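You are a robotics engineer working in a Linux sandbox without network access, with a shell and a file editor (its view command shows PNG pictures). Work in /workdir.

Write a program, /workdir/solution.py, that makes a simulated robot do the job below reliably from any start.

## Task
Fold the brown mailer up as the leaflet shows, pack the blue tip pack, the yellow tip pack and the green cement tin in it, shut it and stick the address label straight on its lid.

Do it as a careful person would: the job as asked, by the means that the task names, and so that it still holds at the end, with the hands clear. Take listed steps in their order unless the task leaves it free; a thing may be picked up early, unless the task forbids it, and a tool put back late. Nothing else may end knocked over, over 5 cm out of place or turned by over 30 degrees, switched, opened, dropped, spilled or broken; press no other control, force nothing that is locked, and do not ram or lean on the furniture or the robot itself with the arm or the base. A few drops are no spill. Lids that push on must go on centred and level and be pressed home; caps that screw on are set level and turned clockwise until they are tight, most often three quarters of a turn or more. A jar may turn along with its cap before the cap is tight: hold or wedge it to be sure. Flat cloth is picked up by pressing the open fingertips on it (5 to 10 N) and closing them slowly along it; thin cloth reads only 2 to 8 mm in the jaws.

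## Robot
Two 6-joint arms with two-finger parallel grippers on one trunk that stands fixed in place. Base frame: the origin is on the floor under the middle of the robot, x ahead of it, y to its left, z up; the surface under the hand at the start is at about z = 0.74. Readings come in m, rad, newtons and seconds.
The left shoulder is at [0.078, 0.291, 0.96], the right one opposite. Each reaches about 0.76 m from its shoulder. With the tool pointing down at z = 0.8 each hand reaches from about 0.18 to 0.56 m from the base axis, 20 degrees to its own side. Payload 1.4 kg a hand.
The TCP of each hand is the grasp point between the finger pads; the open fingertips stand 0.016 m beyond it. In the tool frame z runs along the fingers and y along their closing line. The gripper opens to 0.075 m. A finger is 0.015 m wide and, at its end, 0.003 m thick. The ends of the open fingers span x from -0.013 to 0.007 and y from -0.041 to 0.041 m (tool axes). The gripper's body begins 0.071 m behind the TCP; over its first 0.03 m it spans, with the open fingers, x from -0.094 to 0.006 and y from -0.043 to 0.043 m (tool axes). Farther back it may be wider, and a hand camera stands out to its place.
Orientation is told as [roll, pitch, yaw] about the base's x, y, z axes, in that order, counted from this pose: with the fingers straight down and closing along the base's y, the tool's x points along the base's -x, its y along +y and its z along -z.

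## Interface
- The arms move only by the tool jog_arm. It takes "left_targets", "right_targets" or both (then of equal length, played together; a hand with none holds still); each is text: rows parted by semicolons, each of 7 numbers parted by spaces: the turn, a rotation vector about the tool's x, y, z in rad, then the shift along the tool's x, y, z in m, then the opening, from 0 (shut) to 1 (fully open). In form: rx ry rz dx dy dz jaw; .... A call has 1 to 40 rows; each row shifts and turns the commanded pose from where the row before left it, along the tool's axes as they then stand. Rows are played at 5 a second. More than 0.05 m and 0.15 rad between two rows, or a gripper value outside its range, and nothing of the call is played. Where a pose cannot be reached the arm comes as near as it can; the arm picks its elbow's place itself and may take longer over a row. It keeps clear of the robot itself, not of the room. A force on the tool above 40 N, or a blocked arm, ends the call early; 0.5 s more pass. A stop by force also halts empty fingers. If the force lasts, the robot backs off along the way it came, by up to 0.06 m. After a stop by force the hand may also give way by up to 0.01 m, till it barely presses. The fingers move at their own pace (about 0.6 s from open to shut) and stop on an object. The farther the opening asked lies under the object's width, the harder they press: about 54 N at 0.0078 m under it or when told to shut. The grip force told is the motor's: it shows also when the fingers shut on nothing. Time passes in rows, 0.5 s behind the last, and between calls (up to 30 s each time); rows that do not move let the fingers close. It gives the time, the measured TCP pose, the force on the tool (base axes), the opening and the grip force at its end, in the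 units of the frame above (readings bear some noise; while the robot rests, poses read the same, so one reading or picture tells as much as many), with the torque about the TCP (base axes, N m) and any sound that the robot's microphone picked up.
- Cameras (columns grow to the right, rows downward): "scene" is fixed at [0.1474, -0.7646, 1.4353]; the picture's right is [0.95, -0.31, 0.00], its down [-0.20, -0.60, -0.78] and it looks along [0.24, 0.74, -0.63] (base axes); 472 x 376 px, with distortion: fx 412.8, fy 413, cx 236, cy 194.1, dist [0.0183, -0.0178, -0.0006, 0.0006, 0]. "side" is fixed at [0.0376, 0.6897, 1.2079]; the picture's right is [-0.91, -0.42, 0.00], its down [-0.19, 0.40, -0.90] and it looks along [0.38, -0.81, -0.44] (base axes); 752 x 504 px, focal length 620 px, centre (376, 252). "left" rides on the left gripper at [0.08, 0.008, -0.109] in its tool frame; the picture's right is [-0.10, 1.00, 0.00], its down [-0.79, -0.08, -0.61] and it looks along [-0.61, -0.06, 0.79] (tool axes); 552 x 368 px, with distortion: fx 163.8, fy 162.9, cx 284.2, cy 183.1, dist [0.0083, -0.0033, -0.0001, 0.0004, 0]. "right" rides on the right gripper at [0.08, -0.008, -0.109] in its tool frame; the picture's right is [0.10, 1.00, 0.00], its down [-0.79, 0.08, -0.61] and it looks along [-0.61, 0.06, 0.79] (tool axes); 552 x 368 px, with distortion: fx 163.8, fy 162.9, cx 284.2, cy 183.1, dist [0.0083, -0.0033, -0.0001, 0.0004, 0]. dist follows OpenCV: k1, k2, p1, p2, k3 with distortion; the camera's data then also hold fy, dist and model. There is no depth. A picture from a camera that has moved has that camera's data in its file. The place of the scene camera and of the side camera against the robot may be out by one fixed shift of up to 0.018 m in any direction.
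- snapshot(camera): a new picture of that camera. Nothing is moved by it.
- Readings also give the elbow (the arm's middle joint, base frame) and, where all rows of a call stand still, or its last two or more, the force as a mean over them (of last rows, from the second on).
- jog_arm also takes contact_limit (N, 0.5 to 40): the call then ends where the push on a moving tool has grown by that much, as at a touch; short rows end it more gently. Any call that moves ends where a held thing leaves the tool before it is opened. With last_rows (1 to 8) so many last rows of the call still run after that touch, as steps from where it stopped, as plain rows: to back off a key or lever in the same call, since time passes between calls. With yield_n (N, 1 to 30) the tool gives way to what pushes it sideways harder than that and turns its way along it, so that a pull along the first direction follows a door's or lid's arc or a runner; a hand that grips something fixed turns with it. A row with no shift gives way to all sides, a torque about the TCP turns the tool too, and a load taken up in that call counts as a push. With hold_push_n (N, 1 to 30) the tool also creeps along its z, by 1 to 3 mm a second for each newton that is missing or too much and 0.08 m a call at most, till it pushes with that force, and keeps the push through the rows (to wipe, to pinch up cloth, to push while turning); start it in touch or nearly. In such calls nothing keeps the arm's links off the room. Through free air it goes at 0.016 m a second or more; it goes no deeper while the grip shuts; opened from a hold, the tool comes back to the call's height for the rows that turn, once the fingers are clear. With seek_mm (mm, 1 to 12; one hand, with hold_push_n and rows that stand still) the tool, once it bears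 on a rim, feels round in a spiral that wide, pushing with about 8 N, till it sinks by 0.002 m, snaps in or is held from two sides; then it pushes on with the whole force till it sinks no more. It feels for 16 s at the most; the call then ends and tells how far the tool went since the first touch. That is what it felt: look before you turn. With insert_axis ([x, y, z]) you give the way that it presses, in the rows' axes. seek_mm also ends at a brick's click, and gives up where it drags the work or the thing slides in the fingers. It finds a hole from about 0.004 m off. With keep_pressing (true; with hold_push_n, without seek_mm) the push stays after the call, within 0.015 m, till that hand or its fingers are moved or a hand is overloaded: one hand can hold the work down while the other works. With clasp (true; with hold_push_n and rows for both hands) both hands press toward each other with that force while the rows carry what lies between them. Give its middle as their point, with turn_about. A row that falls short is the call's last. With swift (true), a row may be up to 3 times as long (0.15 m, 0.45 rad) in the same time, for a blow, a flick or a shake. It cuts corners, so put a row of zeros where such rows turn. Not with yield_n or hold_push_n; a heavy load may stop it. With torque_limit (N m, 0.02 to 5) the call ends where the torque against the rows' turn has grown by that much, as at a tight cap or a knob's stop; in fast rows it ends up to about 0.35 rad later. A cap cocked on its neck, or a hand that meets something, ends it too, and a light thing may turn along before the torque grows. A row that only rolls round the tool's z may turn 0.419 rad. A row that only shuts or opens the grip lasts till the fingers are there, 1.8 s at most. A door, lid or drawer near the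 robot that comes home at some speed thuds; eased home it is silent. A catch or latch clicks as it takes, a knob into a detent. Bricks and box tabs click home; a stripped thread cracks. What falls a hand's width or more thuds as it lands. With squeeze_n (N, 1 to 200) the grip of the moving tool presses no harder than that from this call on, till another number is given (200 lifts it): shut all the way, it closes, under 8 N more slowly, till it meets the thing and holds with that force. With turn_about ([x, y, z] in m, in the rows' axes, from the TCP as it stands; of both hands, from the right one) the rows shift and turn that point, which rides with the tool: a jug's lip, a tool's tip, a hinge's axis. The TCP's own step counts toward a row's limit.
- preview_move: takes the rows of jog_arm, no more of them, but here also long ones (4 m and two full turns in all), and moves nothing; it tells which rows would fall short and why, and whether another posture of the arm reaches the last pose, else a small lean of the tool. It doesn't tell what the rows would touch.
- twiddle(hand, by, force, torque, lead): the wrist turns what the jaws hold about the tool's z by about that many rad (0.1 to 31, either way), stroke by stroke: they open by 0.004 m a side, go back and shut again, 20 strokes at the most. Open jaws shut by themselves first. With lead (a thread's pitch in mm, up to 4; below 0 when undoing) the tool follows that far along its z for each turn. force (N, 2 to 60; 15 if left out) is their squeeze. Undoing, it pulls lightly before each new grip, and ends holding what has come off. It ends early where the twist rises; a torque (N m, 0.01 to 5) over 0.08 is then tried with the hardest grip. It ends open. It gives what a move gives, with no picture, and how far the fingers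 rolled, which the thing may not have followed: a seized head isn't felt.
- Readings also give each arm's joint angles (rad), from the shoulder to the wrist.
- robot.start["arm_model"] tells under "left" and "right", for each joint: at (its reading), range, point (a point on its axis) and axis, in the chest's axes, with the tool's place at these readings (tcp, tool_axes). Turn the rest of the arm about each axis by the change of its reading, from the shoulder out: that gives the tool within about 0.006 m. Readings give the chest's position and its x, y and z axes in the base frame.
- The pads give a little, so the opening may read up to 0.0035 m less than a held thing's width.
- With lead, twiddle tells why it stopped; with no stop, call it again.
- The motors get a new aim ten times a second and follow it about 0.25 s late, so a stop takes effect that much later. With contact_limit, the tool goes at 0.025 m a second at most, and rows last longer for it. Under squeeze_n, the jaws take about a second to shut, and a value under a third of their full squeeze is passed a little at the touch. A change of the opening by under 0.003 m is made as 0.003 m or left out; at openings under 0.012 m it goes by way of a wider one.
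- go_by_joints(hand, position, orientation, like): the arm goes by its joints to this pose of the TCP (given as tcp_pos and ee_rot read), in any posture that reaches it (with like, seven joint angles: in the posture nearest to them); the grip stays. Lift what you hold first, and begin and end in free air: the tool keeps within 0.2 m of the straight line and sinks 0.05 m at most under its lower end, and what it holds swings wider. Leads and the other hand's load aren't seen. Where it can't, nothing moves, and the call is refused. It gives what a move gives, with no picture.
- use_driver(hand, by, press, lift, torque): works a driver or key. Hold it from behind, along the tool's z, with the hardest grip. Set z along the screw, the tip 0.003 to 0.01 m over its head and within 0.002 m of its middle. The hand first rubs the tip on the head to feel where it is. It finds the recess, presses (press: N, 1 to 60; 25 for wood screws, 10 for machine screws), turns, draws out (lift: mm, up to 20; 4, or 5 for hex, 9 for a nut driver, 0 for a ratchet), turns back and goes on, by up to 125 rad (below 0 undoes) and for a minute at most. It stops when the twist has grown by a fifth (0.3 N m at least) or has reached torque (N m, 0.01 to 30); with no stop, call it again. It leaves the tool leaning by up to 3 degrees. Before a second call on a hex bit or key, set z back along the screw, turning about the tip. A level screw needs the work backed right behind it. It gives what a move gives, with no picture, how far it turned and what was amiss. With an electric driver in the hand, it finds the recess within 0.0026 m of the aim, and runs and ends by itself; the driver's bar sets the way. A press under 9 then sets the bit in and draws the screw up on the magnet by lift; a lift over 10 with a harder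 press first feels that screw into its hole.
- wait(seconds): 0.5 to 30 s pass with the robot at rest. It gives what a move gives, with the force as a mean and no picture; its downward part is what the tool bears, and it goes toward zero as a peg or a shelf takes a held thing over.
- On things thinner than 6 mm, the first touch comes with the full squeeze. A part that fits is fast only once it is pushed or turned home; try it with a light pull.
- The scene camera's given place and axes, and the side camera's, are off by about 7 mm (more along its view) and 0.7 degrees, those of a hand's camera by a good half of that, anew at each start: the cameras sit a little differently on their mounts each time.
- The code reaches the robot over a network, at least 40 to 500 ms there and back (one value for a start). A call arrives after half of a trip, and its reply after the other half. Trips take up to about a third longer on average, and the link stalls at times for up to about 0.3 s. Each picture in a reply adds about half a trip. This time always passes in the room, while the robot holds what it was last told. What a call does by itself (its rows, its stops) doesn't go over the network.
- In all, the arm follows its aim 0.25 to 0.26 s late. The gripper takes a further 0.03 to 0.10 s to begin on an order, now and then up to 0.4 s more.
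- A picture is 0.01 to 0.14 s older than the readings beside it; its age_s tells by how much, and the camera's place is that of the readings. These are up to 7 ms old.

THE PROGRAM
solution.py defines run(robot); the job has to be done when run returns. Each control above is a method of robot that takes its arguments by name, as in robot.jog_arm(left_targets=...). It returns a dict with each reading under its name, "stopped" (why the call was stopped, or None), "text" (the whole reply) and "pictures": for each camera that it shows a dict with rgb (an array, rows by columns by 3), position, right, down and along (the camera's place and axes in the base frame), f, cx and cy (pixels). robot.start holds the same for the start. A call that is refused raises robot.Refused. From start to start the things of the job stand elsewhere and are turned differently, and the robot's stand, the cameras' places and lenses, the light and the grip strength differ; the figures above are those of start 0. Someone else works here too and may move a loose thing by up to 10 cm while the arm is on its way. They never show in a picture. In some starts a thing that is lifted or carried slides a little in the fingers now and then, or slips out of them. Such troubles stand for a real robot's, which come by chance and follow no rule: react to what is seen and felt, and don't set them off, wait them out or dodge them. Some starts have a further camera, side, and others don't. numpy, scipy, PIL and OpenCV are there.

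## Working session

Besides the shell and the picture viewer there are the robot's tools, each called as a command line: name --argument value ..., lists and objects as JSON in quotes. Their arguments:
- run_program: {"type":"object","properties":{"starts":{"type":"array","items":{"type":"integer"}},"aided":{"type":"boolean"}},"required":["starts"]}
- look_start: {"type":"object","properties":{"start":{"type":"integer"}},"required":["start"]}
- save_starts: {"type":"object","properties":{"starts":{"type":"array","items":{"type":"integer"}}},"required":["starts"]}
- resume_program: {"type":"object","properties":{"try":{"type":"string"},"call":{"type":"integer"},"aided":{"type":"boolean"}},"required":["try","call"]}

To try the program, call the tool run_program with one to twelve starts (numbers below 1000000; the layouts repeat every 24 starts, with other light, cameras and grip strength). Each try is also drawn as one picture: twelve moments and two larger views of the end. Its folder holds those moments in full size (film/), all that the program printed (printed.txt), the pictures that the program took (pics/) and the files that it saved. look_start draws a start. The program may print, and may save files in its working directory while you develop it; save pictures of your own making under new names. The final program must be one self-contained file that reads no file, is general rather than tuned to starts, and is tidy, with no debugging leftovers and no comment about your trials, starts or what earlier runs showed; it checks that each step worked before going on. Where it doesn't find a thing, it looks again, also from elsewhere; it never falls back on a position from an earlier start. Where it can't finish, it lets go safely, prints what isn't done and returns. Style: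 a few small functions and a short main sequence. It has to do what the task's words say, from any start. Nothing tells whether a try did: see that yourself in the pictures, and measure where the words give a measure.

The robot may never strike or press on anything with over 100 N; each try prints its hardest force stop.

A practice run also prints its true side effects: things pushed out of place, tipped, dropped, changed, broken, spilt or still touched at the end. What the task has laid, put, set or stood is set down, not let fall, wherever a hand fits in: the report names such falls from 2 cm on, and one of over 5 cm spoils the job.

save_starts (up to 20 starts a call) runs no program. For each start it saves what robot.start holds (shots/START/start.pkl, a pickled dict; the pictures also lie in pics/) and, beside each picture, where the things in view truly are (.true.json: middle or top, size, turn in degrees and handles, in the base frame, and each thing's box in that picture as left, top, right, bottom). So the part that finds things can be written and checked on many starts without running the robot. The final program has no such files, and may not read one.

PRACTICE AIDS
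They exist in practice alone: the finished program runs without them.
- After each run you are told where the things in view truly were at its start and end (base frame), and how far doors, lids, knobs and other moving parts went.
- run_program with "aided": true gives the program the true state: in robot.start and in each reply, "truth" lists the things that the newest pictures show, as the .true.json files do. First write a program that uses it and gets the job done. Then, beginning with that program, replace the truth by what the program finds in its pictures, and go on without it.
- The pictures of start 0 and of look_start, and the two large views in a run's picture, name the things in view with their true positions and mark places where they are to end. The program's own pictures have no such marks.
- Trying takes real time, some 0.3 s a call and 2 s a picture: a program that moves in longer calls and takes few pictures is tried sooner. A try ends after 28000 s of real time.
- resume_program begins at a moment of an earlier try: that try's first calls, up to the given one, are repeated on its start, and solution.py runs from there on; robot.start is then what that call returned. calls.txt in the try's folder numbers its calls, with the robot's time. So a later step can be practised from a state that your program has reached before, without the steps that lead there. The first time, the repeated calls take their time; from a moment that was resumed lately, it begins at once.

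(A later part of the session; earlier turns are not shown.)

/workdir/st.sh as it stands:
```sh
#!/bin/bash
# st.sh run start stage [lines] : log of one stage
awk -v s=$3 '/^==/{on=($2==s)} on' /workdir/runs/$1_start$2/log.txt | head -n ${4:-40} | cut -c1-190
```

```bash
cd /workdir && ./st.sh 101 26 8 9 | cut -c1-110; ./st.sh 101 33 4 18 | cut -c1-110| tail -n 12;  ./st.sh 101 33 6 16 | cut -c1-110 | grep -v found; ./st.sh 101 40 9 9 | cut -c1-110; grep -h "wedged\|follow 85 r\|floor .* r .1[12]" runs/101_start*/log.txt | cut -c1-70 | paste - - - | tr -s ' '
```

```text
== 8 stand_back_ear right call 206 t 389.4
  pair 0 13 0.20 [26 210 54 64] 0.40 [25 195 14 42] [38]
  look 209 l q0.97 n134 [396 -27] -88.7 err[1 0] -0.0 
  look 212 r q0.99 n107 [395 -25] -88.6 err[-1 1] 0.1 
  floor 213 r [153 86 -1] d[0 -1 -1] F[0 0 -2] w45.0 
  seated 214 r [148 85 0] d[0 -2 1] F[-7 0 -10] w45.5 
  pried 215 r [104 87 35] d[-26 0 -5] F[-2 0 -3] w45.1 
  look 219 lrs q0.95 n404 [396 -27] -88.6 err[0 -1] 0.0 FR74(74) rbe41(42)
  pair 4 407 1.13 [32 167 22 83] 0.30 [18 361 25 15] [36]
  pried 86 r [134 -84 36] d[-1 -1 0] F[-6 0 -3] w45.5 
  look 90 lrs q0.99 n387 [445 -128] -89.0 err[1 0] -0.3 rfe17(16)
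  pair 7 54 0.31 [20 42 41 185] 0.23 [20 211 14 35] [62]
  look 96 lsS q0.87 n547 [446 -129] -88.8 err[3 -2] -0.1 
  look 99 r q0.97 n143 [446 -127] -88.8 err[1 0] -0.1 
  floor 100 r [126 -132 2] d[0 -1 2] F[1 4 -10] w29.9 
  wedged 101 r [113 -122 3] d[8 1 0] F[-5 2 3] w30.4 
  follow 85 r [112 -66 66] d[8 -3 -1] F[-1 3 1] w30.4 
  pinch 108 r [114 -63 65] d[-1 -2 6] F[1 4 -5] w2.2 
  look 112 lrs q0.94 n415 [451 -125] -85.4 err[2 -2] -0.7 FR40(41) rfe-0(-2)
  pair 29 96 0.39 [53 100 30 125] 0.42 [19 269 4 32] [26]
  NOTE 113 stopped in row 8 (left hand): the force on the tool passed its limit at 40 N (the readings are from
== 6 turn_front_ear left call 165 t 246.2
  pair 32 79 0.26 [83 103 39 118] 0.60 [20 238 21 28] [39]
  NOTE 166 stopped in row 9 (left hand): the force on the tool passed its limit at 40 N (the readings are from
  FAILED 166 a move was cut short: stopped in row 9 (left hand): the force on the tool passed its limit at 40 
  NOTE 167 stopped in row 5 (left hand): the force on the tool passed its limit at 40 N (the readings are from
  look 174 lrsS q0.71 n1019 [453 -125] -85.6 err[1 -1] 0.1 
  look 178 lrsS q0.95 n1044 [453 -125] -85.6 err[2 -1] 0.1 
  pair 32 79 0.27 [83 105 39 117] 0.60 [20 238 21 28] [39]
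  look 189 r q0.96 n114 [453 -125] -85.6 err[1 -2] 0.1 
  look 192 l q1.00 n160 [453 -126] -85.5 err[1 -2] 0.2 
  pinch 193 l [-119 -42 73] d[3 8 14] F[1 0 -4] w0.0 
  FAILED 193 the left hand missed its grip
GAVE UP
== 9 start_side right call 234 t 381.3
  pair 18 171 0.85 [27 58 48 19] 1.03 [26 178 20 110] [70]
  look 238 l q0.99 n102 [397 88] -89.3 err[-1 -2] -0.1 
  look 241 r q0.98 n119 [400 89] -89.7 err[2 0] -0.5 
  floor 242 r [258 -32 0] d[3 -7 0] F[0 1 -5] w44.9 
  seated 243 r [251 -30 0] d[1 -5 0] F[-7 1 -13] w45.6 
  pried 244 r [218 -31 64] d[1 -6 -1] F[-5 1 -5] w45.6 
  look 248 lrs q0.97 n312 [399 89] -89.4 err[0 -1] -0.3 ri17(18)
  pair 6 380 0.60 [30 68 36 -2] 1.04 [26 176 18 112] [32]
 floor 187 r [127 -133 1] d[1 -1 1] F[0 1 -4] w30.4 	 wedged 188 r [118 -124 2] d[13 -1 1] F[-5 3 1] w30.7 	 follow 85 r [117 -66 67] d[13 -3 0] F[-2 3 0] w30.7 
 floor 101 r [127 -134 2] d[1 -2 2] F[1 6 -12] w30.1 	 wedged 102 r [114 -122 5] d[9 1 2] F[-4 5 -3] w30.7 	 follow 85 r [114 -66 68] d[10 -2 2] F[-2 3 0] w30.7 
 floor 113 r [126 -133 1] d[0 -2 1] F[0 3 -6] w30.3 	 wedged 114 r [116 -125 2] d[11 -2 0] F[-4 4 -1] w30.8 	 follow 85 r [115 -67 67] d[11 -3 1] F[-2 3 0] w30.7 
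 floor 84 r [126 -133 2] d[0 -1 2] F[2 5 -12] w30.1 	 wedged 85 r [113 -123 5] d[8 0 3] F[-4 6 -3] w30.4 	 follow 85 r [112 -60 69] d[8 3 2] F[-2 3 0] w30.4 
 floor 97 r [129 -135 -5] d[3 -3 -5] F[0 -2 2] w29.5 	 wedged 98 r [115 -127 -6] d[10 -4 -1] F[-4 4 0] w29.9 	 follow 85 r [113 -65 68] d[9 -1 1] F[-1 3 0] w29.9 
 floor 100 r [126 -132 2] d[0 -1 2] F[1 4 -10] w29.9 	 wedged 101 r [113 -122 3] d[8 1 0] F[-5 2 3] w30.4 	 follow 85 r [112 -66 66] d[8 -3 -1] F[-1 3 1] w30.4 
 floor 84 r [127 -134 2] d[1 -2 2] F[1 7 -12] w29.6 	 wedged 85 r [114 -120 6] d[9 3 4] F[-5 5 -3] w30.4 	 follow 85 r [114 -74 67] d[10 -10 0] F[-1 4 -1] w30.4 
 floor 104 r [127 -134 1] d[1 -2 1] F[0 1 -3] w30.4 	 wedged 105 r [116 -127 1] d[11 -4 -1] F[-4 4 -1] w30.9 	 follow 85 r [116 -65 67] d[12 -1 0] F[-2 3 0] w30.7 
```

```bash
cd /workdir; wc -l src/*.py; ls
```

```text
    51 src/a_math.py
   138 src/b_arm.py
   102 src/c_box.py
   243 src/d_see.py
   284 src/e_move.py
   196 src/e_watch.py
   214 src/f_hand.py
   195 src/g_place.py
   293 src/h_fold.py
    94 src/i_pack.py
   118 src/j_shut.py
   121 src/k_label.py
    41 src/z_main.py
  2090 total
__pycache__
ck
dry.sh
exp
mk.sh
pics
runs
shots
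solution.py
src
src_old
st.sh
start0
tools
v
```

```bash
cd /workdir; cat src/a_math.py src/b_arm.py src/c_box.py
```

```text
import re
from collections import namedtuple
from contextlib import suppress
from copy import deepcopy
from functools import partial
from itertools import product, starmap

import cv2
import numpy as np
from scipy.linalg import block_diag
from scipy.spatial.transform import Rotation

U, V, Z = np.eye(3)
HANDS = ('left', 'right')
rad, deg, norm = np.radians, np.degrees, np.linalg.norm


def unit(v):
    v = np.asarray(v, float)
    return v / np.maximum(np.linalg.norm(v, axis=-1, keepdims=True), 1e-12)


def dot(a, b):
    return (a * b).sum(-1)


def apply(R, v):
    return np.einsum('...ij,...j->...i', R, v)


def exp(v):
    return Rotation.from_rotvec(v).as_matrix()


def log(R):
    return Rotation.from_matrix(R).as_rotvec()


def turn(axis, degrees):
    return exp(unit(axis) * rad(degrees))


def steps(start, end, size):
    return np.linspace(start, end, int(abs(end - start) / size) + 2)


def axes(z, x):
    """Tool axes with the fingers along z and the camera side as near to x as can be."""
    z = unit(z)
    x = unit(x - z * dot(z, np.asarray(x))[..., None])
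    return np.stack([x, np.cross(z, x), z], -1)


# ---------------------------------------------------------------- the arms

JOINTS = [0, 1, 3, 4, 5, 6]
GAIN = np.array([80, 80, 80, 10, 10, 10.])
LAG = np.array([.148, .148, .148, .162, .162, .162])
FRICTION = np.array([2.5, 4.5, 4, 3, 2.5, 4]) * 1e-3
SAG = rad([.05, .05, .02, .29, .6, 0])
SHOULDER, UPPER, FORE, CRANK, DROP = .02, .264, .2523, .2404, .074
WRIST = np.array([-.044, 0, -.1663])
TIP = np.array([0, 0, .016])
OPEN = .075


def balls_along(a, b, r, n):
    return [(*p, r) for p in np.linspace(a, b, n)]


def hand_balls():
    """Spheres that fill the shut hand, in tool axes, and the way each one goes as the jaws open."""
    finger = [(-.003, .0015, .013, .003), (.003, .0015, .013, .003), (.002, .002, .005, .004), (-.008, .002, .005, .004)]
    finger += balls_along((.001, .003, -.005), (-.018, .003, -.005), .005, 3)
    finger += balls_along((-.001, .005, -.018), (-.029, .005, -.018), .007, 3)
    finger += balls_along((-.005, .009, -.036), (-.048, .009, -.038), .011, 4)
    finger += balls_along((-.009, .015, -.058), (-.08, .015, -.058), .015, 4)
    body = [b for y in (-.03, 0, .03) for b in balls_along((-.012, y, -.078), (-.076, y, -.078), .018, 3)]
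    body += balls_along((-.044, 0, -.105), (-.044, 0, -.166), .031, 3)
    body += balls_along((0, 0, -.125), (.055, 0, -.125), .01, 4) + [(.085, 0, -.117, .02)]
    balls = np.vstack([finger, np.array(finger) * [1, -1, 1, 1], body])
    return balls, np.repeat([.5, -.5, 0], [len(finger), len(finger), len(body)])


HAND, SPREAD = hand_balls()
LINKS = [.032, .032, .032, .028, .028, .05, .068, .066, .056, .049, .046, .042, .045, .045, .045, .045]


class Arm:
    """Closed-form kinematics. error holds six joint offsets, then the mount's shift and turn."""

    def __init__(self, model, chest, error):
        self.side = np.sign(model['point'][0][1])
        self.foot = np.array([*model['point'][0][:2], model['point'][1][2]]) + chest
        self.low, self.high = np.array(model['range'])[JOINTS].T
        self.error, self.load = error, np.zeros((0, 4))

    def chain(self, q):
        """TCP, tool axes, joint points and joint axes of the nominal arm."""
        q = np.moveaxis(np.asarray(q), -1, 0)[..., None]
        out = U * np.cos(q[0]) - V * self.side * np.sin(q[0])
        across = np.cross(Z, out)
        way = lambda angle: out * np.sin(angle) + Z * np.cos(angle)
        pitch = q[1] + q[2] + q[3]
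        shoulder = self.foot + SHOULDER * out
        elbow = shoulder + UPPER * way(q[1])
        knuckle = elbow + FORE * way(q[1] + q[2] - CRANK)
        wrist = knuckle + DROP * way(pitch)
        swing = way(pitch - np.pi / 2)
        z = way(pitch) * np.sin(q[4]) - across * self.side * np.cos(q[4])
        x = -swing * np.cos(q[5]) + np.cross(z, swing) * self.side * np.sin(q[5])
        R = np.stack([x, np.cross(z, x), z], -1)
        points = np.stack([self.foot + 0 * out, shoulder, elbow, knuckle, wrist, wrist], -2)
        spins = np.stack([0 * out - Z * self.side, across, across, across, swing * self.side, -z * self.side], -2)
        return wrist - R @ WRIST, R, points, spins

    def joints(self, tcp, R):
        """Nominal joint angles for a pose; out of reach, the elbow's angle is below its range."""
        wrist = tcp + R @ WRIST - self.foot
        out = unit(wrist * [1, 1, 0])
        z = R[..., 2]
        pitch = np.arctan2(-dot(z, out), -z[..., 2]) + np.pi
        r = dot(wrist, out) - SHOULDER - DROP * np.sin(pitch)
        h = wrist[..., 2] - DROP * np.cos(pitch)
        c = (r * r + h * h - UPPER ** 2 - FORE ** 2) / (2 * UPPER * FORE)
        bend = np.arccos(np.clip(c, -1, 1))
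        q1 = np.arctan2(r, h) - np.arctan2(FORE * np.sin(bend), UPPER + FORE * np.cos(bend))
        swing = -out * np.cos(pitch)[..., None] + Z * np.sin(pitch)[..., None]
        return np.stack([-self.side * np.arctan2(out[..., 1], out[..., 0]), q1,
                         bend + CRANK - np.maximum(c - 1, 0), pitch - q1 - bend - CRANK,
                         np.arccos(np.clip(-self.side * dot(z, np.cross(Z, out)), -1, 1)),
                         np.arctan2(self.side * dot(R[..., 0], np.cross(z, swing)), -dot(R[..., 0], swing))], -1)

    def slack(self, q):
        """How far the joints are from their ends and from a stretched elbow."""
        return np.minimum(np.minimum(q - self.low, self.high - q).min(-1), q[..., 2] - CRANK - .15)

    def effort(self, q, force, point=TIP):
        """Joint torques that put a force on the work at a point of the tool."""
        tcp, R, points, spins = self.chain(q)
        return dot(np.cross(spins, (tcp + apply(R, point))[..., None, :] - points), np.asarray(force)[..., None, :])

    def sag(self, q, effort=0):
        """How far the links stand from their readings, by offsets and under load."""
        tcp, R, points, spins = self.chain(q)
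        middles = np.stack([points[..., 1:3, :].mean(-2), points[..., 2:4, :].mean(-2), points[..., 4, :],
                            tcp + R @ [-.03, 0, -.09]], -2)
        borne = np.array([[12, 10, 8, 8], [12, 10, 8, 8], [0, 10, 8, 8], [0, 0, 8, 8], [0, 0, 0, 8], [0, 0, 0, 8]])
        load = dot(np.cross(borne @ middles - borne.sum(1)[:, None] * points, -Z), spins) - effort
        return self.error[:6] + SAG * load + np.tanh(load / .1) * [0, 0, 0, .0024, 0, 0]

    def true(self, q, effort=0):
        """The chain as it truly stands at these readings."""
        tcp, R, points, spins = self.chain(q + self.sag(q, effort))
        B = exp(self.error[9:12])
        place = lambda p: (p - self.foot) @ B.T + self.foot + self.error[6:9]
        return place(tcp), B @ R, place(points), spins @ B.T

    def readings(self, tcp, R, force=np.zeros(3), point=TIP):
        """Readings at which the tool truly has this pose, and the torques for the force."""
        B = exp(self.error[9:12])
        q = self.joints((tcp - self.foot - self.error[6:9]) @ B + self.foot, B.T @ R)
        effort = self.effort(q, force, point)
        return q - self.sag(q, effort), effort

    def balls(self, q, jaw):
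        """Spheres that fill hand and arm: centres and radii."""
        tcp, R, points, spins = self.true(q)
        hand = HAND[:, :3] + SPREAD[:, None] * V * np.asarray(jaw)[..., None, None]
        shoulder, elbow, knuckle, wrist = (points[..., k, :] for k in (1, 2, 3, 4))
        swing, down = spins[..., 4, :] * self.side, unit(wrist - knuckle)
        crook = elbow + np.cross(unit(knuckle - elbow), .045 * spins[..., 2, :]) - .018 * self.side * spins[..., 2, :]
        arm = [wrist - .072 * swing, wrist - .035 * swing, wrist + .035 * swing, wrist + .07 * swing + .022 * down,
               wrist + .07 * swing - .015 * down, knuckle + .015 * down]
        arm += [crook + (knuckle - crook) * k for k in np.linspace(.12, .84, 6)]
        arm += [shoulder + (elbow - shoulder) * k for k in np.linspace(.25, 1, 4)]
        hand, load = (tcp[..., None, :] + p @ np.swapaxes(R, -1, -2) for p in (hand, self.load[:, :3]))
        return np.concatenate([hand, np.stack(arm, -2), load], -2), np.r_[HAND[:, 3], LINKS, self.load[:, 3]]


def bearable(effort):
    """The share of these joint torques that can be asked for before an arm counts as blocked."""
    return 1 / np.maximum(abs(effort / GAIN / LAG).max(-1), 1)


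def gap_between(a, b):
    """Least distance between two sets of spheres."""
    d = dot(a[0], a[0])[..., :, None] + dot(b[0], b[0])[..., None, :] - 2 * a[0] @ np.swapaxes(b[0], -1, -2)
    return (np.sqrt(np.maximum(d, 0)) - a[1][:, None] - b[1]).min((-1, -2))
# ---------------------------------------------------------------- the mailer

TABLE, CARD, LID = .74, .003, .076
ITEMS = BLUE, YELLOW, TIN = 'blue tip pack', 'yellow tip pack', 'green cement tin'
LABEL = 'address label'
SIZES = {BLUE: (.085, .05, .018), YELLOW: (.085, .05, .018), TIN: (.056, .056, .017), LABEL: (.076, .114, 0)}
FEEDER = .12, .118, .075
SIDES = {'left': -1, 'right': 1}


def mirrored(half):
    return half + [(-u, v) for u, v in half[::-1]]


def blank():
    """Every panel of the flat blank: parent, a point of its crease, the way it points, and its outline."""
    ear = [(.095, .062), (.1478, .062), (.1478, .1118), (.1238, .1254), (.095, .1284)]
    wing = [(.087, .1305), (.095, .1305), (.1211, .145), (.137, .1598), (.1515, .1786), (.1515, .2104), (.087, .2333)]
    panels = {
        'base': (None, (0, .0563), -V, mirrored([(.0982, -.0563), (.0982, .0563)])),
        'front': ('base', (0, -.0563), -V, mirrored([(.095, -.1297), (.095, -.0563)])),
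        'back': (None, (0, .0563), V, mirrored([(.095, .0563), (.095, .1298)])),
        'lid': ('back', (0, .1298), V, mirrored([(.087, .1298), (.087, .2388)])),
        'tuck': ('lid', (0, .2388), V, mirrored([(.083, .2388), (.0828, .2885), (.0784, .2978), (.0684, .3065)]))}
    for side, s in SIDES.items():
        for name, parent, hinge, outline in [
                ('front ear', 'front', (.095, -.095), [(u, -v) for u, v in ear[::-1]]),
                ('back ear', 'back', (.095, .095), ear), ('wing', 'lid', (.087, .185), wing),
                ('outer', 'base', (.0982, 0), [(.0982, -.0582), (.1712, -.0582), (.1712, .0582), (.0982, .0582)]),
                ('top', side + ' outer', (.1712, 0), [(.1712, -.056), (.178, -.0541), (.178, .0541), (.1712, .056)]),
                ('inner', side + ' top', (.178, 0), [(.178, -.0541), (.25, -.051), (.25, .051), (.178, .0541)])]:
            panels[f'{side} {name}'] = (parent, (s * hinge[0], hinge[1]), s * U, [(s * u, v) for u, v in outline[::s]])
    return {name: Panel(*spec) for name, spec in panels.items()}


class Panel:
    def __init__(self, parent, hinge, way, outline):
        self.parent, self.way, self.axis = parent, way, np.cross(way, Z)
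        self.hinge = np.array([*hinge, CARD / 2])
        self.outline = np.c_[outline, np.full(len(outline), CARD / 2)]
        self.normals = unit(np.cross(np.roll(self.outline, -1, 0) - self.outline, Z))
        self.length = dot(self.outline - self.hinge, way).max()

    def beside(self, points):
        """How far points of the panel's plane lie outside its outline."""
        return (points @ self.normals.T - dot(self.outline, self.normals)).max(-1)

    def reach(self):
        """From the crease straight on to the edge of the blank."""
        return self.length + sum(p.reach() for p in PANELS.values() if PANELS.get(p.parent) is self and p.way @ self.way > .9)


PANELS = blank()


def fold(angles):
    """Turn and shift that carry each panel from the flat blank to its place, for crease angles in degrees."""
    frames = {}
    for name, panel in PANELS.items():
        R, t = frames.get(panel.parent, (np.eye(3), np.zeros(3)))
        T = turn(panel.axis, angles.get(name, 0))
        frames[name] = R @ T, t + R @ (panel.hinge - T @ panel.hinge)
    return frames


def crease(name, angles, angle=None):
    """A point and the axis of a panel's crease, the way the panel points, and its inner face's normal."""
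    panel = PANELS[name]
    R, t = fold(angles if angle is None else {**angles, name: angle})[name]
    return R @ panel.hinge + t, R @ panel.axis, R @ panel.way, R @ Z


class Block(namedtuple('Block', 'centre yaw size')):
    """An upright box, or a tin if it is as wide as it is long."""

    def gaps(self, points):
        """How far points are outside it."""
        local, half = abs((points - self.centre) @ turn(Z, self.yaw)), np.array(self.size) / 2
        if half[0] == half[1]:
            local[..., 0], local[..., 1] = norm(local[..., :2], axis=-1), 0
        return norm(np.maximum(local - half, 0), axis=-1) + np.minimum((local - half).max(-1), 0)

    def corners(self):
        ring = [turn(Z, a) @ U for a in range(0, 360, 20)] if self.size[0] == self.size[1] else [U + V, V - U, -U - V, U - V]
        return np.array([p + z * Z for p in ring for z in (-1, 1)]) * self.size / 2 @ turn(Z, self.yaw).T + self.centre

    def moved(self, x, y, yaw):
        return self._replace(centre=np.array([x, y, self.centre[2]]), yaw=yaw)


def feeder_under(label):
    return Block(label.centre + turn(Z, label.yaw) @ V * .026 - Z * FEEDER[2] / 2, label.yaw, FEEDER)


def card_gaps(centres, radii, angles):
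    """Distance of spheres, given in the mailer's frame, from each panel that stands off the table."""
    gaps = {}
    for name, (R, t) in fold(angles).items():
        panel, p = PANELS[name], (centres - t) @ R
        if (panel.outline @ R[2] + t[2]).max() > 3 * CARD:
            gaps[name] = np.hypot(np.maximum(panel.beside(p), 0), p[..., 2] - CARD / 2) - radii - CARD / 2
    return gaps
```

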